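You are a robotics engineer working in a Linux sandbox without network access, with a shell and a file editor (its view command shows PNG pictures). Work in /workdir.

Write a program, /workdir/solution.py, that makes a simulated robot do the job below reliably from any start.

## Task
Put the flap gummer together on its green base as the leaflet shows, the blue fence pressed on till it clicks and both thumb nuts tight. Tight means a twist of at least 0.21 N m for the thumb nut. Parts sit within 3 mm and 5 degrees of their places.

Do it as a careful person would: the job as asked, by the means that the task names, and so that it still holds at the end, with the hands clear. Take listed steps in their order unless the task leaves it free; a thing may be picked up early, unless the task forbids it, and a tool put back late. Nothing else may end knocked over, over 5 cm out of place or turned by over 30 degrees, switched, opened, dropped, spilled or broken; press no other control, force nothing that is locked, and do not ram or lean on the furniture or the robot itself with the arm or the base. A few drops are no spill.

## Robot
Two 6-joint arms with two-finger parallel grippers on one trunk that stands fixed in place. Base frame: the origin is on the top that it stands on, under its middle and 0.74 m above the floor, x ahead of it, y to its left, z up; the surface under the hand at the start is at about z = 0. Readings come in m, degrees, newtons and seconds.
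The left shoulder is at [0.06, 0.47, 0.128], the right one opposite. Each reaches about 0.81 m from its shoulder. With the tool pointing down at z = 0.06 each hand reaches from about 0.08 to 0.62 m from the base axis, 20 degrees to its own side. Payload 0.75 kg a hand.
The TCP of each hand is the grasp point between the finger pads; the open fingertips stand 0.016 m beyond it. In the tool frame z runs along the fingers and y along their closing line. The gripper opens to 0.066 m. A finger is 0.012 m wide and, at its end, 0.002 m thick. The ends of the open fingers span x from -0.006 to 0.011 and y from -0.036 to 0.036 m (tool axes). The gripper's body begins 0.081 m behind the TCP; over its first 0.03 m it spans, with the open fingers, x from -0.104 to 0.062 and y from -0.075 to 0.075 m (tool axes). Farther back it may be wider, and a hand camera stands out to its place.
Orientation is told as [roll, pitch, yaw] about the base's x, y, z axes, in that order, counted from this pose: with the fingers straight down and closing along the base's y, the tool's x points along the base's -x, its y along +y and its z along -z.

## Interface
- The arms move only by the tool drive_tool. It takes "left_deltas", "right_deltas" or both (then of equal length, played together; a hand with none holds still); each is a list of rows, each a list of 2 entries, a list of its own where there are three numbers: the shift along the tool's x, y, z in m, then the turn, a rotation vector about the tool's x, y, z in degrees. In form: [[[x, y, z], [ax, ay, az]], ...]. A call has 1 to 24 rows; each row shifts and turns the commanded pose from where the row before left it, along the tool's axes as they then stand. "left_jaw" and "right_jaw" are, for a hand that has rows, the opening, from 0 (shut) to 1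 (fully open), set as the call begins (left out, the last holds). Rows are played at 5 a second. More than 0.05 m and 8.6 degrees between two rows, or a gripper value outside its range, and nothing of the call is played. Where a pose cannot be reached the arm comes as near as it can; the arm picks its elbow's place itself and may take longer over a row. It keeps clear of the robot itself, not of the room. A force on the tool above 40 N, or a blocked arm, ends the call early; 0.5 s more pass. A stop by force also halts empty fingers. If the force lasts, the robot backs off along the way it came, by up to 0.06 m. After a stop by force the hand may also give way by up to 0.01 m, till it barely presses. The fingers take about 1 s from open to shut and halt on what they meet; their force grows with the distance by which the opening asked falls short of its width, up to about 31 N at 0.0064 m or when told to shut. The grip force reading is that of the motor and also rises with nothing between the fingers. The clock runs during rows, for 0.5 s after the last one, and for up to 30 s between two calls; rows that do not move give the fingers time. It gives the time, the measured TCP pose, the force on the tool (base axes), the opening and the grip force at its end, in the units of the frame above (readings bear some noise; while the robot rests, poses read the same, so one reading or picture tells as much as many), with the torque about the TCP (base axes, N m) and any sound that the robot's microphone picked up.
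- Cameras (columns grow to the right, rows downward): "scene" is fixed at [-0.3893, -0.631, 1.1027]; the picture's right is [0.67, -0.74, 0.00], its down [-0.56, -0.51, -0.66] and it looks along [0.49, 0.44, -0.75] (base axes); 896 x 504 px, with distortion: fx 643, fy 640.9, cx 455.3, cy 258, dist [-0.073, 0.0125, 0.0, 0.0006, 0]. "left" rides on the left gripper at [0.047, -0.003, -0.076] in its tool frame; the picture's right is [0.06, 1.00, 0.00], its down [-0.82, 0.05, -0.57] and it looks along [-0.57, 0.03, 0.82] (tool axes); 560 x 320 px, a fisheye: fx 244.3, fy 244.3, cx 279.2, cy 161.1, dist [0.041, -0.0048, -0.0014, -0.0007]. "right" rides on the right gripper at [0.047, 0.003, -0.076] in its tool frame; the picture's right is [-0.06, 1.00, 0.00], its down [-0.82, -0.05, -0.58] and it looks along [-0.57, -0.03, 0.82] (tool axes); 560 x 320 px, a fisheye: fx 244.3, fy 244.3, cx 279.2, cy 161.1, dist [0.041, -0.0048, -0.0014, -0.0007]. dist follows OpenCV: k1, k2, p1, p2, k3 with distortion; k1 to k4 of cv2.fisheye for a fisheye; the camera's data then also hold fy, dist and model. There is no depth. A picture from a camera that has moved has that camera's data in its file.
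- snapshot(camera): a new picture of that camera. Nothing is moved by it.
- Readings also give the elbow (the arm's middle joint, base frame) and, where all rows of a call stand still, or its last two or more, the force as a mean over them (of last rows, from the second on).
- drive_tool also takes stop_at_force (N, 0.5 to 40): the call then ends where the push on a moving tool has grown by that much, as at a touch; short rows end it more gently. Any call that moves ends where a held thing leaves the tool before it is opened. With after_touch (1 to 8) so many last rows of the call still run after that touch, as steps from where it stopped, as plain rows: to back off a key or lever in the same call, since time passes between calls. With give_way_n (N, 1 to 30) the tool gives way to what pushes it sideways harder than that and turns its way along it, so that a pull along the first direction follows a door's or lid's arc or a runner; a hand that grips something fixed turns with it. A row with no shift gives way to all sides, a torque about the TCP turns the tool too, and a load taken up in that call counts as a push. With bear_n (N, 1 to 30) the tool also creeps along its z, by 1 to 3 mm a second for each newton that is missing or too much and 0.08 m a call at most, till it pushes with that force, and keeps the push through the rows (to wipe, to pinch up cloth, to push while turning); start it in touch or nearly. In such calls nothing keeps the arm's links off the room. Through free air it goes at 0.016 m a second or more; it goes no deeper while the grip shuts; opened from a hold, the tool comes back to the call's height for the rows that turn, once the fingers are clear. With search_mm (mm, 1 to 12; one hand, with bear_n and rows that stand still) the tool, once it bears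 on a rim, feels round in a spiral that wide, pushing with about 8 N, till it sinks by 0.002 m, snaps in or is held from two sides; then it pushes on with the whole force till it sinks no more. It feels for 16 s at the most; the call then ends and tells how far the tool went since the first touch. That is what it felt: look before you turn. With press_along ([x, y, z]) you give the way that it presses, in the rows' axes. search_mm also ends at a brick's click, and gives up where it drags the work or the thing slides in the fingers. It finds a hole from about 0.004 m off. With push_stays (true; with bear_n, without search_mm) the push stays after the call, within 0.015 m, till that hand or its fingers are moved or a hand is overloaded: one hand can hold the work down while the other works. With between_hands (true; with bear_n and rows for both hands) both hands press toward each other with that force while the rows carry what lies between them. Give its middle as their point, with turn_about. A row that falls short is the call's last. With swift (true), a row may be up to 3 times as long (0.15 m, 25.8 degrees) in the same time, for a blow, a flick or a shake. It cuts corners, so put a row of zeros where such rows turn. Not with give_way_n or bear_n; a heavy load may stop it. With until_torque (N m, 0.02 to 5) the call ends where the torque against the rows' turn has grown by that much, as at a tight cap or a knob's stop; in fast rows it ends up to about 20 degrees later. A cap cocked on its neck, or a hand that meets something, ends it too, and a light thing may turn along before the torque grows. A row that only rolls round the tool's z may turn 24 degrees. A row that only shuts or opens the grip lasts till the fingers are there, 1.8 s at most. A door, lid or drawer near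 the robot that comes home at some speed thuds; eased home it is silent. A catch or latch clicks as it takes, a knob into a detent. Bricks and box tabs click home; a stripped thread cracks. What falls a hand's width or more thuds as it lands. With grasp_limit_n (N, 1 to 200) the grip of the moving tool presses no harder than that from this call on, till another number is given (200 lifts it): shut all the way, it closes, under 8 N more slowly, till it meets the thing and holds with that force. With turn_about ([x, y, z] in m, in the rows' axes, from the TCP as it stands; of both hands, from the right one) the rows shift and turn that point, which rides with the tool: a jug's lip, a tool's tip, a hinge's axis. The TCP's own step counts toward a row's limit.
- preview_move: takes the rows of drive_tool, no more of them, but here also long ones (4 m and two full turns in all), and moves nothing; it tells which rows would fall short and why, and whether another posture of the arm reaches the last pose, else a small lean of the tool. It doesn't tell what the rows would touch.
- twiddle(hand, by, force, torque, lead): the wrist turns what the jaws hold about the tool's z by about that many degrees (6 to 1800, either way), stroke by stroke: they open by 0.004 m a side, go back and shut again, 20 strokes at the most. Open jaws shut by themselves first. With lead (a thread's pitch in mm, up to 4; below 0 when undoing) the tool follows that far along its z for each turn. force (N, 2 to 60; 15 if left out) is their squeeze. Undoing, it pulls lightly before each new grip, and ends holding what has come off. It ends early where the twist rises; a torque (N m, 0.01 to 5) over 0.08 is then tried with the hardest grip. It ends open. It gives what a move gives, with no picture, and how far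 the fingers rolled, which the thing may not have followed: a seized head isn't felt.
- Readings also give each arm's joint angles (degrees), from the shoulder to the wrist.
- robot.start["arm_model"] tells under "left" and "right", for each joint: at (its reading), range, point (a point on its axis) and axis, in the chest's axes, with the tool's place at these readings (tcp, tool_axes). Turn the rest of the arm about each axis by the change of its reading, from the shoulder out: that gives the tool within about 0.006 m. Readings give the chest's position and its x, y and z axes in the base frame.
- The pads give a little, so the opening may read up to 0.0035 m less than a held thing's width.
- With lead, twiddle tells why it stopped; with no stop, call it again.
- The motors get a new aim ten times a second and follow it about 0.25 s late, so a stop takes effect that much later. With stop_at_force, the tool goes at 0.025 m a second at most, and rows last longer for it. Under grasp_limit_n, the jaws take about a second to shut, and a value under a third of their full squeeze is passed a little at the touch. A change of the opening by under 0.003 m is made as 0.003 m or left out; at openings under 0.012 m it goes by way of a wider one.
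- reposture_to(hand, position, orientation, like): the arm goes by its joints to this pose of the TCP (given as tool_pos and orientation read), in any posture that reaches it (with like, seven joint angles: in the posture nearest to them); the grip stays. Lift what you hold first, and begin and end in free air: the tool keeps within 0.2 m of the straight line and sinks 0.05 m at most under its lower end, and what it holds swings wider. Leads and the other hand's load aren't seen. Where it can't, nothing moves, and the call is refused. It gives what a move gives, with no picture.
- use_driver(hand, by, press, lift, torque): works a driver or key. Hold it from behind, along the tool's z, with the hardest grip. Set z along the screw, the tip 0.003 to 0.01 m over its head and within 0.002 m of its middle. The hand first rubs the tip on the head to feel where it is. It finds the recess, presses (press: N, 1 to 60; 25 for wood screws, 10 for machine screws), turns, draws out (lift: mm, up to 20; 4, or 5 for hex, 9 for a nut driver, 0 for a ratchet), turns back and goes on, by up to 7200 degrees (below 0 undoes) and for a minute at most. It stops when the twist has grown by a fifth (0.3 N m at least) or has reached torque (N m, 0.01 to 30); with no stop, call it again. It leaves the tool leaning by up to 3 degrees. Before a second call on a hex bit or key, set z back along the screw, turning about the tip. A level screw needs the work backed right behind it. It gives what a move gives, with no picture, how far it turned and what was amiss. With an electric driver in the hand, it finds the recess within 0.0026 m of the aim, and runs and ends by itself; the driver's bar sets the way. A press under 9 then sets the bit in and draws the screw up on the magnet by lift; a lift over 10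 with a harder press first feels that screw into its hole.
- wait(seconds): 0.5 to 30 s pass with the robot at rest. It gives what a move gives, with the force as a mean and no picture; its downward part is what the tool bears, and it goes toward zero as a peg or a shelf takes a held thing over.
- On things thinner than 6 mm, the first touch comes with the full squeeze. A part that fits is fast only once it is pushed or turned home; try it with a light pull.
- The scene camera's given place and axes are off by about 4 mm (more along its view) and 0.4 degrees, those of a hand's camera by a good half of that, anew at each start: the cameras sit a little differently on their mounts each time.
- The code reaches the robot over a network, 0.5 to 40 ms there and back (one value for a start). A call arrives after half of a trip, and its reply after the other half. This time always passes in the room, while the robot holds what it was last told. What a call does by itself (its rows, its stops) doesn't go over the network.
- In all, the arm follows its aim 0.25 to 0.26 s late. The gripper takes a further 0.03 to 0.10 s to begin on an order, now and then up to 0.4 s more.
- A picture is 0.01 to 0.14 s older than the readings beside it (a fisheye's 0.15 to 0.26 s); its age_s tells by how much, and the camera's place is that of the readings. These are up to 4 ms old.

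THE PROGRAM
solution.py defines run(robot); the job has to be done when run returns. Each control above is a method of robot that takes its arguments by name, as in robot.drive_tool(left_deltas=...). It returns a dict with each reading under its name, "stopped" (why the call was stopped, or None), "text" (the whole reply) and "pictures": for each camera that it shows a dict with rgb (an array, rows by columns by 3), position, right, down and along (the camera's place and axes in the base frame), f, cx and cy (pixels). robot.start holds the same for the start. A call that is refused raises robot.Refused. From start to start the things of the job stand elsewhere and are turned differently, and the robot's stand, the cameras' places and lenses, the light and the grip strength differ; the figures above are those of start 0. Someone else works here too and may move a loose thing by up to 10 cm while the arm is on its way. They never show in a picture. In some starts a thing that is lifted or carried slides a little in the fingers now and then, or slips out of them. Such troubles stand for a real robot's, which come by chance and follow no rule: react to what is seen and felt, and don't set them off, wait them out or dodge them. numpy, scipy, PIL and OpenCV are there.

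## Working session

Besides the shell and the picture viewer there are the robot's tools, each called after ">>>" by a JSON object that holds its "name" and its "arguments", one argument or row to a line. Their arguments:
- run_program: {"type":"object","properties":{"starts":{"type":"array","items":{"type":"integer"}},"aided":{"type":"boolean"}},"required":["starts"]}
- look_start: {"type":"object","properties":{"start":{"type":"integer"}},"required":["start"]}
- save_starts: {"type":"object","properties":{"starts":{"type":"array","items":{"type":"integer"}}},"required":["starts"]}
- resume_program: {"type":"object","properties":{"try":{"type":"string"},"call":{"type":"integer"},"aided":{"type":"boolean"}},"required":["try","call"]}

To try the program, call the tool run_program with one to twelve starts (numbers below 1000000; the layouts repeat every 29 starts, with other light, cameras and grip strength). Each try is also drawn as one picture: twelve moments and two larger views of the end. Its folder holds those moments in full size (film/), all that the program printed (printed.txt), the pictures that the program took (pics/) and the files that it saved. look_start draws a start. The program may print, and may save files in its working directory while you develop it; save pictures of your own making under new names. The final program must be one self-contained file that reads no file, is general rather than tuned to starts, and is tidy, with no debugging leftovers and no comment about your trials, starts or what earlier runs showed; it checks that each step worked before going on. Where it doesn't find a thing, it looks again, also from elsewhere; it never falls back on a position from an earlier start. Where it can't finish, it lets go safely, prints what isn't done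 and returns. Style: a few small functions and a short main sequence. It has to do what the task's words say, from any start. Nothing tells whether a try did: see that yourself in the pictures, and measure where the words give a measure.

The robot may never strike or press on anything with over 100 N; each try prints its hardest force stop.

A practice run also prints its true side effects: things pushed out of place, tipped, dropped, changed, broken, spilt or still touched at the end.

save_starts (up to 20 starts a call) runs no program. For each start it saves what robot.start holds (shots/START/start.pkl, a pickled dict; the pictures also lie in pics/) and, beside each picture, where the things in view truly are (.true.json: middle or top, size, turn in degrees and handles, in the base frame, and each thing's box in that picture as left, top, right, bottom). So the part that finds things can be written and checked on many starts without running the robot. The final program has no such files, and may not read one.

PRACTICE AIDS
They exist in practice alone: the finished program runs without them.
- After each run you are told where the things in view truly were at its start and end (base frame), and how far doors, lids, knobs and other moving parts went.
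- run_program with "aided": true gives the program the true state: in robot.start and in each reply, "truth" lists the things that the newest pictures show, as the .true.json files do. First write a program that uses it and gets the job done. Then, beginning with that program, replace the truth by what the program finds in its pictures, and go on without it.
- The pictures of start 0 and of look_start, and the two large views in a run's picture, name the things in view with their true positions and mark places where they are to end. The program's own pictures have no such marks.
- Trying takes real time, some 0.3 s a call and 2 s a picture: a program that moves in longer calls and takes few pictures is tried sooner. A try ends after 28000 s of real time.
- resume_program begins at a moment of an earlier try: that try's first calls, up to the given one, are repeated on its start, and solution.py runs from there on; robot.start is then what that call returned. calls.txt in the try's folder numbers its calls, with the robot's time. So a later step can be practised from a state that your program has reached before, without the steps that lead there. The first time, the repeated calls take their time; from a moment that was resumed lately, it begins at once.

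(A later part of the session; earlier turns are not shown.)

```bash
cd /workdir && ls -la && wc -l src/* && cat build.sh && cat src/a_geometry.py src/b_parts.py
```

```text
total 452
drwxr-xr-x  9 agent agent   4096 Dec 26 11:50 .
drwxr-xr-x 22 root  root    4096 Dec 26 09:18 ..
-rw-r--r--  1 agent agent  73108 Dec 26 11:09 alltruth.pkl
-rwxr-xr-x  1 agent agent    213 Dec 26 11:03 build.sh
-rw-r--r--  1 agent agent   1681 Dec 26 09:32 cal0.pkl
-rw-r--r--  1 agent agent   6289 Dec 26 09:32 cal0.py
-rw-r--r--  1 agent agent   6191 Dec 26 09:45 cal1.py
-rw-r--r--  1 agent agent   4394 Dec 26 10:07 cal8.pkl
-rw-r--r--  1 agent agent 132488 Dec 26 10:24 det.pkl
-rw-r--r--  1 agent agent   3667 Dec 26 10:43 dev.py
-rw-r--r--  1 agent agent   1982 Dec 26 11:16 diag.py
-rw-r--r--  1 agent agent  31487 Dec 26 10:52 found.pkl
-rw-r--r--  1 agent agent    577 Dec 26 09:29 geo0.pkl
-rw-r--r--  1 agent agent   2554 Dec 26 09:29 geo0.py
-rw-r--r--  1 agent agent   1589 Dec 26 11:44 lag.py
-rw-r--r--  1 agent agent   2294 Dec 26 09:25 lib0.py
-rw-r--r--  1 agent agent    819 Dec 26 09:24 mont.py
-rw-r--r--  1 agent agent   3600 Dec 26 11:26 o1.txt
-rw-r--r--  1 agent agent   2926 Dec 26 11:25 o2.txt
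drwxr-xr-x  2 agent agent   4096 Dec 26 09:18 pics
drwxr-xr-x 29 agent agent   4096 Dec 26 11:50 runs
drwxr-xr-x 31 agent agent   4096 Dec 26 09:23 shots
-rw-r--r--  1 agent agent   1914 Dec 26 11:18 simplan.py
-rw-r--r--  1 agent agent  78977 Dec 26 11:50 solution.py
-rw-r--r--  1 agent agent   1474 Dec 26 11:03 spy.py
drwxr-xr-x  2 agent agent   4096 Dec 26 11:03 src
drwxr-xr-x  2 agent agent   4096 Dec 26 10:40 src_old1
drwxr-xr-x  3 agent agent   4096 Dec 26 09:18 start0
-rw-r--r--  1 agent agent    398 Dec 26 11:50 t.py
drwxr-xr-x  2 agent agent   4096 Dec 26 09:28 v
-rw-r--r--  1 agent agent   1453 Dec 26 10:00 x0.py
-rw-r--r--  1 agent agent    752 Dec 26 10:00 x1.py
-rw-r--r--  1 agent agent   2413 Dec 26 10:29 x2.py
-rw-r--r--  1 agent agent   2855 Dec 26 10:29 x3.py
-rw-r--r--  1 agent agent   1600 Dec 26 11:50 x4.py
  172 src/a_geometry.py
  135 src/b_parts.py
  298 src/c_vision.py
  221 src/d_arm.py
   61 src/e_room.py
  235 src/f_bench.py
  150 src/g_plan.py
  212 src/h_handling.py
 1484 total
#!/bin/sh
cd /workdir
if [ "$1" = final ]; then cat src/*.py | grep -v '# dev$' > solution.py; else cat src/*.py spy.py "$@" > solution.py; fi
python -c "import ast;ast.parse(open('/workdir/solution.py').read())"
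from functools import cached_property

import cv2
import numpy as np
from scipy.optimize import least_squares
from scipy.sparse.csgraph import dijkstra
from scipy.spatial.transform import Rotation

MM = 1e-3
DEG = np.pi / 180
UP = np.array([0.0, 0.0, 1.0])
DOWN = np.diag([-1.0, 1.0, -1.0, 1.0])
inv = np.linalg.inv
norm = np.linalg.norm


class Trouble(Exception):
    """Something did not go as it should."""


# ---------------------------------------------------------------- poses

def pose(shift=(0, 0, 0), turn=(0, 0, 0)):
    """A 4 x 4 pose from a shift and a rotation vector."""
    T = np.eye(4)
    T[:3, :3] = cv2.Rodrigues(np.array(turn, float))[0]
    T[:3, 3] = shift
    return T


def flat(x=0.0, y=0.0, z=0.0, yaw=0.0):
    return pose((x, y, z), (0, 0, yaw))


def tilted(roll=0.0, lean=0.0):
    return pose(turn=(roll * DEG, lean * DEG, 0))


def raised(T, height):
    return flat(z=height) @ T


def step(d):
    return pose(d[:3], d[3:])


def vector(T):
    """Shift and rotation vector of a pose, as six numbers."""
    return np.concatenate([T[..., :3, 3], Rotation.from_matrix(T[..., :3, :3]).as_rotvec()], -1)


def apply(T, points):
    return points @ T[:3, :3].T + T[:3, 3]


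def unit(v):
    return v / np.maximum(norm(v, axis=-1, keepdims=True), 1e-12)


def heading(T):
    return np.arctan2(T[1, 0], T[0, 0])


def wrap(angle):
    return (angle + np.pi) % (2 * np.pi) - np.pi


# ---------------------------------------------------------------- shapes

def box(x0, x1, y0, y1, z0, z1, colour):
    ring = np.array([[x0, y0], [x1, y0], [x1, y1], [x0, y1]], float)
    return np.c_[ring, [z0] * 4], np.c_[ring, [z1] * 4], colour


def slab(length, width, z0, z1, colour):
    return box(-length / 2, length / 2, -width / 2, width / 2, z0, z1, colour)


def rod(x, y, z0, z1, r, colour, r1=None):
    """An upright cylinder or cone."""
    a = np.linspace(0, 2 * np.pi, 24 if r > 6 else 16, endpoint=False)
    ring = np.c_[np.cos(a), np.sin(a)] * (1 + 3.3 / len(a) ** 2)
    return np.c_[ring * r + [x, y], a * 0 + z0], np.c_[ring * (r1 or r) + [x, y], a * 0 + z1], colour


def drum(x0, x1, r, colour):
    """A cylinder that lies along x."""
    low, high, _ = rod(0, 0, x0, x1, r, colour)
    return low[:, [2, 0, 1]], high[:, [2, 0, 1]], colour


def holes(x, z, r):
    """The dark mouths of two holes, at x and -x."""
    return [rod(at, 0, z - 0.05, z + 0.05, r, 'hole') for at in {x, -x}]


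class Shape:
    """Convex solids, each given in mm by two rings of corners and a colour. Unless faceted, only its outline shows."""

    def __init__(self, *solids, faceted=True):
        self.faceted = faceted
        normals, offsets, ends, sides, self.first, owner = [], [], [], [], [], []
        for index, (low, high, _) in enumerate(solids):
            low, high = np.array(low) * MM, np.array(high) * MM
            n, k = len(low), len(owner)
            i = np.arange(n)
            j = np.roll(i, -1)
            caps = [np.cross(r - r[0], r[j] - r[0]).sum(0) for r in (low, high)]
            facing = unit(np.vstack([np.cross(high[j] - low, high - low[j]), caps]))
            middles = np.vstack([(low + high + low[j] + high[j]) / 4, low.mean(0), high.mean(0)])
            facing *= np.sign(((middles - middles[-2:].mean(0)) * facing).sum(1))[:, None]
            normals.append(facing)
            offsets.append((middles * facing).sum(1))
            ends.append(np.stack([np.vstack([low, high, low]), np.vstack([low[j], high[j], high])], 1))
            sides.append(k + np.c_[np.r_[i, i, i], np.r_[i * 0 + n, i * 0 + n + 1, np.roll(i, 1)]])
            self.first.append(k)
            owner += [index] * (n + 2)
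        self.normals, self.offsets = np.vstack(normals), np.concatenate(offsets)
        self.ends, self.sides, self.owner = np.vstack(ends), np.vstack(sides), np.array(owner)
        self.colours = [solid[2] for solid in solids]
        self.crease = self.normals[self.sides].prod(1).sum(1) < 0.8
        self.low, self.high = self.ends.min((0, 1)), self.ends.max((0, 1))
        corners = [np.vstack(solid[:2]) * MM for solid in solids if solid[2] != 'hole']
        self.boxes = np.array([[c.min(0), c.max(0)] for c in corners])

    def cast(self, eye, rays):
        """Distance along each ray to the shape (inf for a miss), and the face that it meets."""
        depth, face = np.full(len(rays), np.inf), np.zeros(len(rays), int)
        rays = np.where(abs(rays) < 1e-9, 1e-9, rays)
        bounds = (np.array([self.low, self.high]) - eye)[:, None] / rays
        near = np.flatnonzero(bounds.min(0).max(1) < bounds.max(0).min(1))
        slope = (rays[near] @ self.normals.T).astype(np.float32) + np.float32(1e-12)
        t = (self.offsets - self.normals @ eye).astype(np.float32) / slope
        entering = np.where(slope < 0, t, -np.inf)
        enter = np.maximum.reduceat(entering, self.first, axis=1)
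        leave = np.minimum.reduceat(np.where(slope > 0, t, np.inf), self.first, axis=1)
        enter[(enter > leave) | (enter < 0)] = np.inf
        depth[near] = enter.min(1)
        face[near] = np.where(self.owner == enter.argmin(1)[:, None], entering, -np.inf).argmax(1)
        return depth, face

    def outline(self, eye):
        """Numbers of the edges that can show from this eye: creases and silhouettes."""
        front = (self.normals @ eye > self.offsets)[self.sides]
        return np.flatnonzero((self.crease & front.any(1)) | (front[:, 0] != front[:, 1]))

    @cached_property
    def dots(self):
        """Points that fill the shape's boxes."""
        grids = [np.meshgrid(*(np.linspace(a, b, int((b - a) / 0.02) + 2) for a, b in zip(*ends))) for ends in self.boxes]
        return np.vstack([np.stack(grid, -1).reshape(-1, 3) for grid in grids])


class Thing:
    """A shape at a place, to be given a berth of pad."""

    def __init__(self, shape, T, pad=0.0):
        self.shape, self.pose, self.pad = shape, T, pad


def clearance(balls, radii, things, most=0.04):
    """The least gap between each set of balls and some things."""
    points, radii = balls.reshape(-1, 3).astype(np.float32), np.broadcast_to(radii, balls.shape[:-1]).ravel()
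    gap = np.full(len(points), most)
    for thing in things:
        shape, local = thing.shape, apply(inv(thing.pose).astype(np.float32), points)
        x, y, z = np.maximum(np.float32(shape.low) - local, local - np.float32(shape.high)).T
        near = np.flatnonzero(np.maximum(np.maximum(x, y), z) < radii + thing.pad + gap)
        out = np.maximum(shape.boxes[:, 0] - local[near, None], local[near, None] - shape.boxes[:, 1])
        distance = (norm(np.maximum(out, 0), axis=-1) + np.minimum(out.max(-1), 0)).min(1)
        gap[near] = np.minimum(gap[near], distance - radii[near] - thing.pad)
    return gap.reshape(balls.shape[:-1]).min(-1)


# ---------------------------------------------------------------- the kit

# Red, green and blue against the table; how far an edge can be relied on; how much hue and brightness vary.
COLOURS = {
    'table': (1.0, 1.0, 1.0, 1.0, 0.02, 0.5), 'hole': (0.22, 0.21, 0.21, 0.9, 0.1, 1.0),
    'green': (0.34, 0.46, 0.48, 1.0, 0.045, 0.6), 'white': (1.12, 1.15, 1.24, 0.8, 0.022, 0.35),
    'black': (0.32, 0.34, 0.39, 1.0, 0.05, 0.7), 'blue': (0.4, 0.58, 1.0, 1.0, 0.12, 0.9),
    'brass': (0.95, 0.77, 0.33, 1.0, 0.11, 0.9), 'red': (0.88, 0.37, 0.36, 1.0, 0.08, 0.7),
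    'brown': (0.75, 0.55, 0.41, 1.0, 0.04, 0.5), 'grey': (0.7, 0.76, 0.89, 0.9, 0.028, 0.45),
    'alloy': (1.13, 1.19, 1.35, 0.5, 0.028, 0.45), 'steel': (0.9, 0.93, 1.0, 0.2, 0.1, 1.0),
    'wood': (1.0, 0.82, 0.68, 0.9, 0.04, 0.5), 'finger': (0.24, 0.24, 0.27, 0.99, 0.1, 1.0),
}
BOTH = (1, -1)
LEANS = (0, *(s * lean for lean in (6, 13, 20, 27, 34, 41, 48, 54) for s in BOTH))


def finger_shape(width):
    solids = []
    for s in BOTH:
        y = s * (width / 2 / MM + np.array([0, 0.8, 4.2, 26.9, 6.1, 24.2]))
        solids.append(([(8.3, y[0], 16), (8.3, y[1], 16), (-1.6, y[1], 16), (-1.6, y[0], 16)],
                       [(20.7, y[2], -45), (20.7, y[3], -45), (-19, y[3], -45), (-19, y[2], -45)], 'finger'))
        low, high, _ = drum(y[4], y[5], 9.75, 'finger')
        solids.append((*(ring[:, [1, 0, 2]] + [18.2, 0, -51.2] for ring in (low, high)), 'finger'))
        solids.append(box(-21, 22, y[2] + s, y[5], -80, -45, 'finger'))
    return Shape(*solids, faceted=False)


def pin(x, y, z0, z1):
    return rod(x, y, z0, z1 - 2, 4, 'steel'), rod(x, y, z1 - 2, z1, 4, 'steel', 2.5)


def base_shape():
    solids = [slab(174.7, 198.4, 0, 12, 'green')]
    for s in BOTH:
        solids += [box(-12, 12, s * 98, s * 122, 0, 8, 'green'), box(-11.5, 11.5, s * 51.3, s * 54.3, 12, 16.5, 'green'),
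                   *pin(19, s * 72, 12, 127), *pin(-19, s * 72, 12, 100)]
        for t in BOTH:
            solids += [rod(t * 60, s * 40, 12, 52, 7.8, 'green'), *pin(t * 60, s * 40, 52, 61),
                       box(t * 27.5, t * 30.5, s * 22, s * 40, 12, 16.5, 'green')]
    return Shape(*solids)


def pan_shape():
    corners = [(s * x, t * y) for s, t in ((1, 1), (-1, 1), (-1, -1), (1, -1))
               for x, y in ((50, 21.5), (48.7, 24.7), (45.5, 26))[::s * t]]
    return Shape((np.c_[corners, [0] * 12], np.c_[corners, [22] * 12], 'brass'), faceted=False)


def block_shape():
    cheeks = [box(s * 4.3, s * 28, -9, 9, 27.5, 36.5, 'white') for s in BOTH]
    for _, top, _ in cheeks:
        top[[0, 3], 0] *= 1.55
    return Shape(slab(56, 18, 0, 27.5, 'white'), *cheeks, *holes(19, 36.5, 4.6))


def roller_shape(colour, radius, *more):
    axles = [drum(s * a, s * b, r, 'steel') for s in BOTH for a, b, r in ((40, 83, 4), (58.4, 61.6, 6.6))]
    return Shape(drum(-40, 40, radius, colour), *axles, *more, faceted=False)


def grip_pose(x, depth, across, roll, lean, yaw, off_axis=3):
    """The tool's pose on a part, with the fingertips reaching down to a height; in mm and degrees."""
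    height = depth + 6 * np.cos(lean * DEG) + 5 * abs(np.sin(lean * DEG)) + 31 * abs(np.sin(roll * DEG))
    return (flat(x * MM, 0, height * MM, across * DEG) @ tilted(roll) @ tilted(lean=lean) @ flat(yaw=yaw * DEG)
            @ DOWN @ pose((-off_axis * MM, 0, -10 * MM)))


class Kind:
    """A kind of part, in mm. Its frame has x along it and lies in its underside; a roller's lies on its axis.

    face: length, width and height of what shows from above. holes: their distance from the middle.
    depth: how low the fingertips go. along: where they may, the best place first.
    ends: place, depth and width of grips along its length. symmetry: in how many turns it looks the same.
    """

    def __init__(self, name, count, shape, face, depth=0, along=(0,), ends=(), holes=None, symmetry=2):
        self.name, self.count, self.shape, self.holes, self.symmetry = name, count, shape, holes, symmetry
        self.face, self.colour, self.rise = np.array(face) * MM, shape.colours[0], max(-shape.boxes[0, 0, 2], 0)
        self.rolls, width = self.rise > 0, 2 * shape.boxes[0, 1, 1] / MM
        rolls = (0, -13, 13, -26, 26, -39, 39) if self.rolls else (0,)
        self.turns = np.array([tilted(roll) @ flat(yaw=2 * np.pi * k / symmetry) for roll in rolls for k in range(symmetry)])
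        self.turn_merit = -(np.repeat(rolls, symmetry) / 20) ** 2
        places = [(x, depth, 0, 0, width) for x in along] + [(x, low, 90, 0, span) for x, low, span in ends]
        places += [(x, 0.5, 0, roll, width) for x in along for roll in (-7.5, -4, 4, 7.5) if face[0] > 120]
        x, depth, across, roll, width, lean, yaw = np.array([(*at, lean, yaw) for at in places for lean in LEANS for yaw in (0, 180)]).T
        self.grips = np.array([grip_pose(*row, 3 * (symmetry < 3)) for row in zip(x, depth, across, roll, lean, yaw)])
        self.widths = width * MM
        self.merit = -np.where(across, 2 + abs(x) / 5, (abs(x - along[0]) / 15) ** 1.5) - (lean / 13) ** 2 - abs(roll)
        self.seating = np.flatnonzero((across == 0) & (roll == 0) & (abs(x) < 35) & (abs(lean) <= (30 if symmetry < 3 else 0)))


WIDE = (0, -15, 15, -30, 30, -45, 45, -58, 58)
BASE = Kind('base', 1, base_shape(), (175, 198, 12))
REST = Kind('roller rest', 1, Shape(slab(164, 120, 0, 6, 'wood'), *(box(s * 67, s * 77, -60, 60, 6, 34, 'wood') for s in BOTH)),
            (164, 120, 6))
PAN = Kind('paste pan', 1, pan_shape(), (100, 52, 14), 13, (0, -12, 12, -24, 24, -36, 36), [(49, 7, 2), (-49, 7, 2)])
BLOCK = Kind('bearing block', 4, block_shape(), (56, 18, 36.5), 25, (16, 11), [(0, 17, 56)], 19)
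GUMMER = Kind('gumming roller', 1, roller_shape('brass', 16.6, drum(87, 100, 20.7, 'black')), (80, 34, 22), -6,
              (5, -8, 18, -20, 30), symmetry=1)
RUBBER = Kind('rubber roller', 1, roller_shape('red', 17.65), (80, 36, 22), -7, WIDE[:5])
FEED = Kind('feed board', 1, Shape(slab(140, 48, 0, 10, 'brown'), *holes(40, 10, 4.5), *(rod(58, s * 13, 10, 20, 3, 'steel') for s in BOTH)),
            (140, 48, 10), 2, WIDE, holes=40, symmetry=1)
DELIVERY = Kind('delivery board', 1, Shape(slab(140, 48, 0, 10, 'grey'), *holes(40, 10, 4.5)), (140, 48, 10), 2, WIDE, holes=40)
FENCE = Kind('paper fence', 1, Shape(slab(44, 14, 0, 16, 'blue'), *holes(13, 16, 3.4)), (44, 14, 16), 4, (0,), [(0, 4, 44)], 13)
CAP = Kind('bearing cap', 2, Shape(slab(56, 18, 0, 16, 'black'), *holes(19, 16, 4.6)), (56, 18, 16), 3.5, (14, 7), [(0, 3.5, 56)], 19)
BAR = Kind('tie bar', 1, Shape(slab(176, 24, 0, 10, 'alloy'), *holes(72, 10, 4.5)), (176, 24, 10), 2, WIDE, holes=72)
NUT = Kind('thumb nut', 2, Shape(rod(0, 0, 2, 13, 15, 'brass'), rod(0, 0, 0, 2, 13.5, 'brass', 15), rod(0, 0, 13, 15, 15, 'brass', 13.5),
                                 *holes(0, 15, 4.1), faceted=False), (27, 27, 15), 3.5, holes=0, symmetry=12)
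KINDS = (GUMMER, RUBBER, PAN, FEED, DELIVERY, BAR, BLOCK, CAP, FENCE, NUT, REST)


class Seat:
    """A part's place on the base. entry: how far above it the part first meets what guides it."""

    def __init__(self, kind, x, y, z, yaw, entry):
        self.kind, self.pose, self.entry = kind, flat(x * MM, y * MM, z * MM, yaw * DEG), entry * MM
        self.hover = max(self.entry + 0.025, (0.145 if kind.rolls else 0.09) - z * MM)


LEAFLET = (
    Seat(PAN, 0, 0, 12, 90, 5),
    *(Seat(BLOCK, 0, s * 72, 12, 0, 115) for s in BOTH),
    Seat(GUMMER, 0, 0, 43.5, -90, 12),
    Seat(FEED, -60, 0, 52, 90, 9),
    Seat(DELIVERY, 60, 0, 52, 90, 9),
    Seat(FENCE, -60, 58, 62, 0, 10),
    *(Seat(BLOCK, 0, s * 72, 48.5, 0, 78.5) for s in BOTH),
    Seat(RUBBER, 0, 0, 80, 90, 12),
    *(Seat(CAP, 0, s * 72, 85, 0, 42) for s in BOTH),
    Seat(BAR, 19, 0, 101, 90, 26),
    *(Seat(NUT, 19, s * 72, 111, 0, 16) for s in BOTH),
)
```

```bash
cd /workdir && cat src/c_vision.py src/d_arm.py
```

```text
# ---------------------------------------------------------------- pictures

class View:
    """A picture, scaled so that the table reads (1, 1, 1), with its camera and what hides parts of it."""

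    def __init__(self, picture, camera, hiding=()):
        self.pose, self.hiding = camera, list(hiding)
        self.focal = np.array([picture['f'], picture['fy']])
        self.centre = np.array([picture['cx'], picture['cy']])
        self.dist, self.fisheye = np.array(picture['dist'], float), picture['model'] == 'fisheye'
        self.rgb, self.range = picture['rgb'], 0.6 if self.fisheye else 3.0
        self.size = np.array(self.rgb.shape[1::-1])
        self.image = self.rgb.astype(np.float32) / self.table_colour()
        self.slopes = {}

    def lens(self, square):
        k = self.dist if self.fisheye else np.r_[self.dist[[0, 1, 4]], 0]
        return 1 + square * (k[0] + square * (k[1] + square * (k[2] + square * k[3])))

    def project(self, points):
        """Pixels of points in the room."""
        X = (points - self.pose[:3, 3]) @ self.pose[:3, :3]
        r = np.hypot(X[..., 0], X[..., 1]) + 1e-9
        off_axis = np.minimum(np.arctan2(r, X[..., 2]), 1.5 if self.fisheye else 1.0)
        a = off_axis if self.fisheye else np.tan(off_axis)
        return X[..., :2] * (a * self.lens(a * a) / r)[..., None] * self.focal + self.centre

    def rays(self, pixels):
        m = (pixels - self.centre) / self.focal
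        a = r = norm(m, axis=-1) + 1e-9
        for _ in range(4):
            a = r / self.lens(np.minimum(a * a, 2.2))
        a = a if self.fisheye else np.arctan(a)
        return np.concatenate([m * (np.sin(a) / r)[..., None], np.cos(a)[..., None]], -1) @ self.pose[:3, :3].T

    def ground(self, pixels, z=0.0):
        """Where the rays of these pixels meet the level z."""
        rays, eye = self.rays(pixels), self.pose[:3, 3]
        return eye + rays * ((z - eye[2]) / np.minimum(rays[..., 2], -0.02))[..., None]

    def inside(self, pixels, margin=3):
        within = ((pixels >= margin) & (pixels < self.size - 1 - margin)).all(-1)
        return within & (norm(pixels - self.centre, axis=-1) < 276 - margin) if self.fisheye else within

    def grid(self, gap):
        return np.stack(np.meshgrid(*(np.arange(0, n, gap) for n in self.size)), -1)

    def table_colour(self):
        spots = self.ground(self.grid(4))
        rgb = self.rgb[::4, ::4].astype(np.float32) + 1
        tint = rgb[..., 2] / rgb[..., 0]
        likely = (abs(spots[..., 0] - 0.27) < 0.33) & (abs(spots[..., 1]) < 0.7) & (tint > 0.62) & (tint < 1.0)
        likely &= rgb[..., 1] > 0.62 * np.percentile(rgb[..., 1], 92)
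        return np.median(rgb[likely] if likely.sum() > 50 else rgb.reshape(-1, 3), axis=0)

    @cached_property
    def clear(self):
        """Which pixels show the room, and not the fingers or the lens's rim."""
        pixels = self.grid(4).astype(float) + 1.5
        hidden = self.trace(self.rays(pixels).reshape(-1, 3), self.hiding)[1].reshape(pixels.shape[:2]) >= 0
        hidden = cv2.dilate((hidden | ~self.inside(pixels, 0)).astype(np.uint8), np.ones((3, 3)))
        return cv2.resize(1 - hidden, tuple(self.size), interpolation=cv2.INTER_NEAREST).astype(np.float32)

    def slope(self, blur):
        """Colour gradients along the columns and rows, scaled to the height of a step."""
        if blur not in self.slopes:
            soft = cv2.GaussianBlur(self.image, (0, 0), blur) * np.hypot(blur, 1.3) * 2.5 / 8
            self.slopes[blur] = np.stack([cv2.Sobel(soft, -1, 1, 0), cv2.Sobel(soft, -1, 0, 1)], 2)
        return self.slopes[blur]

    def trace(self, rays, bodies):
        """For each ray: the distance to the nearest body, that body's number, its colour and its normal."""
        depth, which = np.full(len(rays), np.inf), np.full(len(rays), -1)
        colour, normal = np.ones((len(rays), 4)), np.tile(UP, (len(rays), 1))
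        for index, (shape, T) in enumerate(bodies):
            d, face = shape.cast(apply(inv(T), self.pose[:3, 3]), rays @ T[:3, :3])
            hit = d < depth
            depth[hit], which[hit] = d[hit], index
            colour[hit] = np.array([COLOURS[name][:4] for name in shape.colours])[shape.owner[face[hit]]]
            normal[hit] = shape.normals[face[hit]] @ T[:3, :3].T if shape.faceted else UP
        colour[:, :3] *= 0.68 + 0.32 * normal[:, 2:]
        return depth, which, colour, normal


class Edges:
    """Points along the visible edges of some bodies, with the step in colour to expect across each."""

    def __init__(self, view, bodies, around=(), gap=2.5, most=900):
        eye = view.pose[:3, 3]
        ends = np.vstack([apply(T, shape.ends[shape.outline(apply(inv(T), eye))]) for shape, T in bodies])
        tips = view.project(ends)
        length = np.minimum(norm(tips[:, 1] - tips[:, 0], axis=1), 500)
        total = np.r_[0, np.cumsum(length)]
        marks = np.arange(gap / 2, total[-1], max(gap, total[-1] / most / 3))
        i = np.searchsorted(total, marks) - 1
        along = ends[i, 1] - ends[i, 0]
        points = ends[i, 0] + along * ((marks - total[i]) / length[i])[:, None]
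        keep = view.inside(view.project(points))
        points, along = points[keep], along[keep]
        pixels = view.project(points)
        across = unit(view.project(points + 1e-3 * along) - pixels)[:, ::-1] * [1, -1]
        rays = view.rays(pixels + np.array([0, -1, 1])[:, None, None] * across).reshape(-1, 3)
        depth, which, colour, normal = (a.reshape(3, len(points), *a.shape[1:])
                                        for a in view.trace(rays, [*bodies, *around]))
        distance = norm(points - eye, axis=1)
        ours = (which >= 0) & (which < len(bodies))
        keep = (depth[0] > distance - 1.2 * MM) & ours[1:].any(0) & (ours | (depth > distance - 4 * MM)).all(0)
        change = colour[2, :, :3] - colour[1, :, :3]
        keep &= (norm(change, axis=1) > 0.12) | ((normal[1] * normal[2]).sum(1) < 0.7)
        for margin in (-3, 3):
            keep[keep] = view.trace(view.rays(pixels[keep] + margin * across[keep]), view.hiding)[1] < 0
        self.points, self.pixels, self.across = points[keep], pixels[keep], across[keep]
        change = change[keep]
        self.expected = unit(change - 0.7 * change.mean(1, keepdims=True))
        self.height = (change * self.expected).sum(1)
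        self.sure = np.minimum(self.height / 0.18, 1) * colour[1:, keep, 3].min(0)
        shaded = self.points[:, 2] < min(ends[..., 2].min() + 2.5 * MM, 9 * MM)
        self.weight = np.where(shaded, 0.25, 1.0) * (self.sure + 0.2)

    def response(self, steps):
        """How well measured colour steps (edge by sample by 3) fit the expected ones."""
        signed = (steps * self.expected[:, None]).sum(-1)
        return self.sure[:, None] * signed + (1 - self.sure[:, None]) * norm(steps, axis=-1)

    def motion(self, view, frame):
        """Pixel shifts of the points for each of the six small motions of a frame."""
        local = apply(inv(frame), self.points)
        moved = [view.project(apply(frame @ step(d), local)) for d in np.eye(6) * 1e-5]
        return (np.stack(moved, -1) - self.pixels[..., None]) / 1e-5

    def match(self, view, reach):
        """Distance across each edge to the step that fits best, and that step's height."""
        offsets = np.arange(-reach - 0.5, reach + 0.51, 0.5)
        where = (self.pixels[:, None] + offsets[:, None] * self.across[:, None]).astype(np.float32)
        slopes = view.slope(0.8)
        steps = sum(cv2.remap(slopes[:, :, k], where, None, cv2.INTER_CUBIC) * self.across[:, k, None, None]
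                    for k in (0, 1))
        g = np.maximum(self.response(steps), 0)
        before, here, after = g[:, :-2], g[:, 1:-1], g[:, 2:]
        peaks = ((here >= before) & (here > after)) * here
        best = (np.sqrt(peaks) * np.exp(-0.8 * (offsets[1:-1] / reach) ** 2)).argmax(1)
        fine = 0.25 * (before - after) / np.minimum(before - 2 * here + after, -1e-6)
        rows = np.arange(len(best))
        return offsets[1:-1][best] + np.clip(fine[rows, best], -0.3, 0.3), peaks[rows, best]


def spread(shift, turn):
    """The covariance of a pose that may be off by so many mm and degrees, about or along each axis."""
    return np.diag(np.r_[np.ones(3) * shift * MM, np.ones(3) * turn * DEG] ** 2)


def seen_from(T, doubt):
    """The covariance of a frame's pose, turned into that of a frame that rides on it at T."""
    slopes = vector(inv(T) @ np.array([step(d) for d in np.eye(6) * 1e-4]) @ T).T / 1e-4
    return slopes @ doubt @ slopes.T


class Fit:
    """A fitted pose, with its information matrix and the share and number of edge points that agree."""

    def __init__(self, T, information=np.zeros((6, 6)), share=0.0, count=0):
        self.pose, self.information, self.share, self.count = T, information, share, count


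def search_edges(view, edges, frame, doubt):
    """The small motion of a frame that lays the edges best on the picture, by sampling ever more narrowly."""
    random = np.random.default_rng(0)
    pick = np.sort(random.permutation(len(edges.points))[:260])
    motion, sure = edges.motion(view, frame)[pick], edges.sure[pick, None]
    height, across = edges.height[pick, None], edges.across[pick]
    mean, root = np.zeros(6), np.linalg.cholesky(doubt)
    for count in (1500, 700, 400, 300, 300):
        blur = np.clip(np.median(norm(motion @ root, axis=(1, 2))) / 4, 1, 4).round()
        tries = np.vstack([mean, mean + random.normal(size=(count, 6)) @ root.T])
        at = edges.pixels[pick, :, None] + motion @ tries.T
        u, v = (np.clip(at[:, k] + 0.5, 0, view.size[k] - 1).astype(int) for k in (0, 1))
        steps = np.einsum('ptkc,pk->ptc', view.slope(blur)[v, u], across.astype(np.float32))
        signed = np.einsum('ptc,pc->pt', steps, edges.expected[pick])
        response = sure * signed + (1 - sure) * norm(steps, axis=-1)
        weight = np.sqrt(height + 0.1) * edges.weight[pick, None]
        score = (weight * np.tanh(1.5 * response / (height + 0.15))).sum(0) / weight.sum()
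        score -= 0.004 * (tries @ inv(doubt) * tries).sum(1)
        best = tries[np.argsort(-score)[:count // 40]]
        mean = best[:3].mean(0)
        root = np.linalg.cholesky(0.9 * np.cov(best.T) + 0.1 * root @ root.T)
    return best[0]


def fit_pose(view, bodies, doubt, around=(), coarse=True):
    """Move bodies together till their edges lie on the picture. doubt: the covariance of the first one's pose."""
    first = frame = bodies[0][1]
    for reach in ((None, 3.5, 2.5, 2.0) if coarse else (3.5, 2.5, 2.0)):
        edges = Edges(view, [(shape, frame @ inv(first) @ T) for shape, T in bodies], around)
        if len(edges.points) < 12:
            return Fit(first)
        if reach is None:
            frame = frame @ step(search_edges(view, edges, frame, doubt))
            continue
        offset, height = edges.match(view, reach)
        slope = np.einsum('pk,pkm->pm', edges.across, edges.motion(view, frame))
        weight, change = np.clip((height - 0.02) / 0.14, 0, 1) * edges.weight, np.zeros(6)
        prior, gone = inv(doubt), vector(inv(first) @ frame)
        for _ in range(8):
            robust = weight / (1 + ((offset - slope @ change) / (0.22 * reach)) ** 2)
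            information = slope.T @ (slope * robust[:, None])
            change = np.linalg.solve(information + prior, slope.T @ (robust * offset) - prior @ gone)
        frame = frame @ step(change)
        agree = (abs(offset - slope @ change) < 1.0) & (height > 0.025 + 0.2 * edges.height * edges.sure)
        result = Fit(frame, information, np.average(agree, weights=edges.weight), agree.sum())
    return result


def likeness(image, name):
    """How well each pixel has a colour of the kit, from 0 to 1."""
    *colour, _, hue_range, light_range = COLOURS[name]
    total = image.sum(-1, keepdims=True) + 0.02
    hue = ((image / total - np.float32(colour) / sum(colour)) ** 2).sum(-1) / hue_range ** 2
    light = np.log(total[..., 0] / sum(colour)) ** 2 / light_range ** 2
    return 1 / (1 + (hue + light) ** 2)


def match_probes(probes, yaws, cell):
    """The best sum of probes (map, x, y, weight) about each cell of some maps, and the turn at which it comes."""
    pad = int(max(np.hypot(x, y) for _, x, y, _ in probes) / cell) + 2
    padded = {id(layer): np.pad(layer.astype(np.float32), pad) for layer, *_ in probes}
    h, w = probes[0][0].shape
    best, turn = np.zeros((2, h, w), np.float32)
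    for yaw in yaws:
        score = np.zeros_like(best)
        for layer, x, y, weight in probes:
            j, i = (apply(flat(yaw=yaw), np.array([x, y, 0]))[:2] / cell).round().astype(int) + pad
            cv2.scaleAdd(padded[id(layer)][i:i + h, j:j + w], weight, score, score)
        turn[score > best], best = yaw, np.maximum(best, score)
    return best, turn


def spot(view, kind, middle, reach, most=4, covers=()):
    """Likely poses, with scores, of a kind that lies within reach of a point: by its colour, outline and holes."""
    length, width, top = kind.face
    cell = 2.5 * MM if kind.holes is not None else width / 12
    steps = np.arange(-reach - length / 2, reach + length / 2, cell)
    cells = np.stack(np.meshgrid(middle[0] + steps, middle[1] + steps, top), -1)[:, :, 0].astype(np.float32)
    pixels = view.project(cells).astype(np.float32)
    clear = view.clear.copy()
    for shape, T in covers:
        cv2.fillConvexPoly(clear, cv2.convexHull(view.project(apply(T, shape.ends[:72, 0])).astype(np.int32)), 0)
    seen = cv2.remap(clear, pixels, None, cv2.INTER_NEAREST) * (norm(cells - view.pose[:3, 3], axis=-1) < view.range)
    x, y, w, h = cv2.boundingRect(seen.astype(np.uint8))
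    if min(w, h) < 8:
        return []
    cells, pixels, seen = (a[y:y + h, x:x + w] for a in (cells, pixels, seen))
    image = cv2.remap(view.image, pixels, None, cv2.INTER_LINEAR)
    like = (likeness(image, kind.colour) - 0.5) * seen
    face, rim = cv2.blur(like, (int(0.4 * width / cell) * 2 + 1,) * 2), cv2.blur(like, (3, 3))
    along, gap = np.linspace(-1, 1, int(length / width) + 1), 2.2 * cell
    probes = [(face, a * (length - width) / 2, 0, 1 / len(along)) for a in along]
    probes += [(rim, a * length * 0.4, s * (width / 2 + gap), -0.1) for a in (-1, 0, 1) for s in BOTH]
    probes += [(rim, s * (length / 2 + gap), t * width / 4, -0.1) for s in BOTH for t in BOTH]
    if kind.holes is not None:
        grey = image.mean(-1) + 0.03
        dots = 1 - grey / cv2.morphologyEx(grey, cv2.MORPH_CLOSE, cv2.getStructuringElement(cv2.MORPH_ELLIPSE, (7, 7)))
        dots = np.minimum(cv2.GaussianBlur(dots * seen, (0, 0), 1.0), 0.4)
        probes += [(dots, s * kind.holes * MM, 0, 0.6) for s in BOTH]
    yaws = np.linspace(-0.1, 0.1, 5) if kind is BASE else np.arange(0, np.pi, 3.5 * cell / length)
    best, turn = match_probes(probes, yaws, cell)
    peaks = (best >= cv2.dilate(best, np.ones((9, 9)))) & (best > 0.3) & (norm(cells[..., :2] - middle[:2], axis=-1) < reach)
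    found = sorted(zip(best[peaks], turn[peaks], cells[peaks]), key=lambda peak: -peak[0])[:most]
    return [(score, flat(*at[:2], kind.rise, yaw)) for score, yaw, at in found]


def colour_match(view, shape, T, around):
    """How well the picture has the shape's colours where the shape would show."""
    corners = view.project(apply(T, shape.ends[:, 0]))
    pixels = np.stack(np.meshgrid(*np.linspace(corners.min(0), corners.max(0), 40).T), -1).reshape(-1, 2)
    pixels = pixels[view.inside(pixels)]
    _, which, colour, _ = view.trace(view.rays(pixels), [(shape, T), *around, *view.hiding])
    u, v = pixels.round().astype(int).T
    scores = []
    for name in set(shape.colours) - {'steel', 'hole'}:
        shown = (which == 0) & (norm(unit(colour[:, :3]) - unit(np.array(COLOURS[name][:3])), axis=1) < 1e-3)
        if shown.sum() > 5:
            scores.append(likeness(view.image[v[shown], u[shown]], name).mean())
    return np.prod(scores) ** (1 / len(scores)) if scores else 0.0


def fit_part(view, kind, T, around=(), slide=4, depth=3, tilt=1, ways=(0,)):
    """Fit a part that lies near the pose T, trying it turned in the given ways. The share also tells its colour."""
    fits = []
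    for way in ways:
        start = T @ flat(yaw=way)
        doubt = spread([slide, slide, 1], [min(tilt, 2), tilt, 3.5])
        ray = unit(apply(inv(start), view.pose[:3, 3]))
        doubt[:3, :3] += np.outer(ray, ray) * (depth * MM / ray[2]) ** 2
        fit = fit_pose(view, [(kind.shape, start)], doubt, around)
        fit.colour = colour_match(view, kind.shape, fit.pose, around)
        fits.append(fit)
    return max(fits, key=lambda fit: fit.share * fit.count ** 0.5 * (fit.colour + 0.2))

# ---------------------------------------------------------------- arms

LIMITS = np.array([[-75.7, -40, 20, -85, 15, -168], [75.7, 79, 160, 85, 123, 168]]) * DEG
SLACK = np.array([0.3, 0.6, 0.5, 0.25, 0.25, 0.25]) * DEG
DROOP = np.array([0.0, -0.3, 0.1, 0.0, 0.0, 0.0]) * DEG


def hand_balls():
    """Balls that fill the shut hand, with some room to spare round its body: x, y, z, radius and the finger's side."""
    balls = [(x, y, -84, 19, 0) for x in (-7, 7) for y in np.linspace(-63, 63, 8)]
    balls += [(x, y, -101, 18, 0) for x in (-68, -83, -98) for y in (-11, 11)]
    balls += [(52, 0, -82, 15, 0), (40, 0, -98, 22, 0), (-5, 0, -114, 42, 0), (-85, 0, -122, 36, 0)]
    balls += [(0, 0, z, 42, 0) for z in (-150, -185, -220)]
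    for z in (14.5, 11, 6, 0, -8, -18, -30, -43, -58):
        t = min((16 - z) / 61, 1.1)
        r = max(0.4 + 11 * t, 1.2)
        balls += [(x, s * (4 * t + r), z, r, s) for x in np.linspace(r - 4 - 16 * t, 10 + 16 * t - r, 3) for s in BOTH]
    return np.array(balls) * [MM, MM, MM, MM, 1]


HAND = hand_balls()


def about(axis, angles):
    """Rotation matrices about the y (1) or z (2) axis."""
    R = np.zeros(np.shape(angles) + (3, 3))
    i, j = (axis + 1) % 3, (axis + 2) % 3
    R[..., axis, axis] = 1
    R[..., i, i] = R[..., j, j] = np.cos(angles)
    R[..., j, i] = np.sin(angles)
    R[..., i, j] = -R[..., j, i]
    return R


class Linkage:
    """An arm's geometry. Its six angles: swivel, upper arm from upright, elbow, forearm roll, wrist, hand roll."""

    def __init__(self, start, side):
        model = start['arm_model'][side]
        chain = np.array([model['point'][1], model['point'][3], model['point'][5], model['tcp']])
        self.shoulder = chain[0] + start['chest position']
        self.upper, self.fore, self.hand = norm(np.diff(chain, axis=0), axis=1)

    def joints(self, q):
        """Elbow, wrist and the forearm's axes."""
        swivel = about(2, q[..., 0])
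        forearm = swivel @ about(1, q[..., 1] + q[..., 2])
        elbow = self.shoulder + self.upper * (swivel @ about(1, q[..., 1]))[..., 2]
        return elbow, elbow + self.fore * forearm[..., 2], forearm

    def forward(self, q):
        _, wrist, forearm = self.joints(q)
        T = np.tile(np.eye(4), q.shape[:-1] + (1, 1))
        T[..., :3, :3] = forearm @ about(2, q[..., 3]) @ about(1, q[..., 4]) @ about(2, q[..., 5])
        T[..., :3, 3] = wrist + self.hand * T[..., :3, 2]
        return T

    def inverse(self, T):
        """Angles for tool poses; out of reach, the elbow comes out straight."""
        x, y, z = np.moveaxis(T[..., :3, 3] - self.hand * T[..., :3, 2] - self.shoulder, -1, 0)
        a, b = self.upper, self.fore
        elbow = np.arccos(np.clip((x * x + y * y + z * z - a * a - b * b) / (2 * a * b), -1, 1))
        upper = np.arctan2(np.hypot(x, y), z) - np.arctan2(b * np.sin(elbow), a + b * np.cos(elbow))
        swivel = np.arctan2(y, x)
        M = (about(2, swivel) @ about(1, upper + elbow)).swapaxes(-1, -2) @ T[..., :3, :3]
        return np.stack([swivel, upper, elbow, np.arctan2(M[..., 1, 2], M[..., 0, 2]),
                         np.arccos(np.clip(M[..., 2, 2], -1, 1)), np.arctan2(M[..., 2, 1], -M[..., 2, 0])], -1)

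    def clearance(self, q, width, things, load=np.zeros((0, 3)), most=0.04):
        """The least gap to some things in each posture, for the arm and the points of a load in its hand."""
        tool, (elbow, wrist, _) = self.forward(q), self.joints(q)
        hand = np.vstack([HAND, np.pad(load, ((0, 0), (0, 2)))])
        local = hand[:, :3] + np.multiply.outer(width, np.outer(hand[:, 4], [0, 0.5, 0]))
        corner = self.shoulder + (about(2, q[:, 0]) @ about(1, q[:, 1] - 0.2))[..., 2] * 0.3
        links = [corner, *(elbow + (wrist - elbow) * t for t in np.linspace(0, 0.85, 6))]
        balls = np.concatenate([local @ tool[:, :3, :3].swapaxes(1, 2) + tool[:, None, :3, 3], np.stack(links, 1)], 1)
        return clearance(balls, np.r_[hand[:, 3], [0.045] * len(links)], things, most)


def camera_pose(picture):
    u, _, v = np.linalg.svd(np.array([picture['right'], picture['down'], picture['along']]).T)
    T = pose(picture['position'])
    T[:3, :3] = u @ v
    return T


class Arm(Linkage):
    """One arm. The motors' angles are in read; q and tool are what they truly stand for."""

    def __init__(self, robot, side):
        super().__init__(robot.start, side)
        self.robot, self.side = robot, side
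        self.offsets, self.sightings, self.postures = np.zeros(7), [], []
        self.take(robot.start)
        self.command, self.adrift = self.read, False
        self.part = self.held = self.span = None
        picture = robot.start['pictures'][side]
        self.nominal = self.mount = inv(self.tool) @ camera_pose(picture)
        view = View(picture, self.mount)
        fingers = fit_pose(view, [(finger_shape(self.width), np.eye(4))], spread(3, 0.12))
        self.mount = inv(fingers.pose) @ self.mount
        self.window = View(picture, self.mount, [(finger_shape(self.width), np.eye(4))])
        self.openness = np.minimum(cv2.distanceTransform(np.pad(self.window.clear, 1).astype(np.uint8), cv2.DIST_L2, 3) / 25, 1)

    def take(self, reply):
        turn = Rotation.from_euler('xyz', reply[self.side + '_orientation'], degrees=True).as_rotvec()
        self.read = self.inverse(pose(reply[self.side + '_tool_pos'], turn) @ DOWN)
        self.width, self.reply = reply[self.side + '_width'], reply

    def error(self, q, offsets=None):
        """How far the joints are from their readings: a constant part, and a sag that grows with the reach."""
        offsets = self.offsets if offsets is None else offsets
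        error = q * 0 + offsets[:6]
        error[..., 1] += offsets[6] * (np.sin(q[..., 1]) - 0.4)
        return error

    @property
    def q(self):
        return self.read + self.error(self.read)

    @property
    def tool(self):
        return self.forward(self.q)

    def room(self, q):
        """How far each joint is from the end of its range."""
        return np.minimum(q - self.error(q) - LIMITS[0], LIMITS[1] - q + self.error(q))

    def allows(self, q):
        return self.room(q).min(-1) > 0

    def play(self, path=(), hold=0, jaw=None, **options):
        """Lead the motors through these angles, a row each, then stand for some rows."""
        poses = self.forward(np.array([self.command, *path]))
        steps = [vector(inv(a) @ b) for a, b in zip(poses, poses[1:])] + [np.zeros(6)] * hold
        rows = [[d[:3].tolist(), (d[3:] / DEG).tolist()] for d in steps]
        if jaw is not None:
            options[self.side + '_jaw'] = float(min(jaw / 0.066, 1))
        for first in range(0, len(rows), 24):
            self.take(self.robot.drive_tool(**{self.side + '_deltas': rows[first:first + 24]}, **options))
            for why in (self.reply['stopped'], *(text for name, text in self.reply.items() if 'out of reach' in name)):
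                if why:
                    self.command, self.adrift = self.read, True
                    raise Trouble(f'the {self.side} arm stopped: {why}')
        self.command = path[-1] if len(path) else self.command
        if abs(self.command - self.read).max() > 5 * DEG:
            self.command, self.adrift = self.read, True
            raise Trouble(f'the {self.side} arm did not get where it was sent')

    def lose_command(self):
        """After a call that moved the aim by itself: guess it from the readings, as after a move down."""
        down = self.inverse(raised(self.tool, -2 * MM)) - self.q
        self.command, self.adrift = self.read + DROOP + SLACK * np.clip(down / (0.05 * DEG), -1, 1), True

    def swing(self, postures, **options):
        """Go briskly by the joints through some postures."""
        if self.adrift:
            turn = Rotation.from_matrix((self.forward(self.command) @ DOWN)[:3, :3]).as_euler('xyz', degrees=True)
            self.take(self.robot.reposture_to(hand=self.side, position=self.forward(self.command)[:3, 3].tolist(),
                                              orientation=turn.tolist(), like=self.reply[self.side + '_joint angles']))
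            self.adrift = False
        path = [self.command]
        for q in postures:
            goal = q - self.error(q)
            goal = goal + DROOP + 0.7 * SLACK * np.clip((goal - path[-1]) / DEG, -1, 1)
            line = self.forward(np.linspace(path[-1], goal, 21))
            d = vector(inv(line[:-1]) @ line[1:]) * 20
            rows = max(norm(d[:, :3], axis=1).max() / 0.042, norm(d[:, 3:], axis=1).max() / (8.2 * DEG))
            path += list(np.linspace(path[-1], goal, int(rows) + 2)[1:])
        self.play(path[1:], **options)

    def glide(self, T, pace=8 * MM, **options):
        """Go gently and straight to a pose, leading each joint by what its friction holds back."""
        d = vector(inv(self.tool) @ T)
        count = int(max(norm(d[:3]), norm(d[3:]) * 0.15) / pace) + 1
        q = self.inverse(np.array([self.tool @ step(d * k) for k in np.linspace(0, 1, count + 1)]))
        if (self.room(q[-1]) < np.array([-0.6, -2, -7, -20, -2, -6]) * DEG).any() or abs(np.diff(q, axis=0)).max() > 1:
            raise Trouble(f'the {self.side} arm does not reach')
        way, lag = np.sign(q[-1] - q[0]), self.command - self.read - DROOP
        lead = np.where(abs(q[-1] - q[0]) > 0.08 * DEG, way * np.clip(way * lag, 0.7 * SLACK, 2 * SLACK), lag)
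        self.play(q[1:] - self.error(q[1:]) + DROOP + lead, **options)

    def bear(self, force, rows, **options):
        """Press straight down, going as far as that takes it."""
        rows, below = {self.side + '_deltas': [[[0, 0, 0], [0, 0, 0]]] * rows}, self.inverse(raised(self.tool, -0.02))
        way = unit(apply(inv(self.forward(self.read)), self.forward(below - self.error(below))[:3, 3]))
        self.take(self.robot.drive_tool(**rows, bear_n=force, press_along=way.tolist(), **options))
        say('      bear', force, options, brief(self.reply, self.side))  # dev
        self.lose_command()

    def look(self):
        picture = self.robot.snapshot(camera=self.side)['pictures'][self.side]
        self.read = self.inverse(camera_pose(picture) @ inv(self.nominal))
        return View(picture, self.tool @ self.mount, [(finger_shape(self.width), self.tool)])

    def note(self, view, fit):
        """Keep a sighting of the base, in place of any from much the same posture."""
        slopes = vector(inv(fit.pose) @ self.forward(self.q + np.eye(6) * 1e-4) @ inv(self.tool) @ fit.pose).T / 1e-4
        noise = inv(fit.information + np.eye(6) * 100) + slopes @ slopes.T * (0.2 * DEG) ** 2 + np.eye(6) * 1e-7
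        self.sightings = [s for s in self.sightings if abs(s[0] - self.read).max() > 0.1]
        self.sightings.append((self.read, inv(self.tool) @ fit.pose, inv(np.linalg.cholesky(noise))))

    def misses(self, offsets, base):
        """How badly offsets and a pose of the base explain the sightings, in standard deviations."""
        prior = offsets / np.array([1.5, 1.5, 1.5, 2.5, 2.5, 2.5, 1]) / DEG
        if not self.sightings:
            return prior
        read, seen, weight = map(np.array, zip(*self.sightings))
        misses = np.einsum('nij,nj->ni', weight, vector(inv(self.forward(read + self.error(read, offsets)) @ seen) @ base))
        return np.r_[prior, (misses / (1 + (misses ** 2).sum(1, keepdims=True) / 30) ** 0.25).ravel()]


def calibrate(arms, base):
    """Fit both arms' joint offsets and the base's place to all sightings of the base; gives that place."""
    def misses(x):
        return np.concatenate([arm.misses(own, flat(x[0], x[1], 0, x[2])) for arm, own in zip(arms, x[3:].reshape(2, -1))])

    x = least_squares(misses, np.r_[base[:2, 3], heading(base), arms[0].offsets, arms[1].offsets], x_scale=0.01, max_nfev=10).x
    arms[0].offsets, arms[1].offsets = x[3:].reshape(2, -1)
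    return flat(x[0], x[1], 0, x[2])
```

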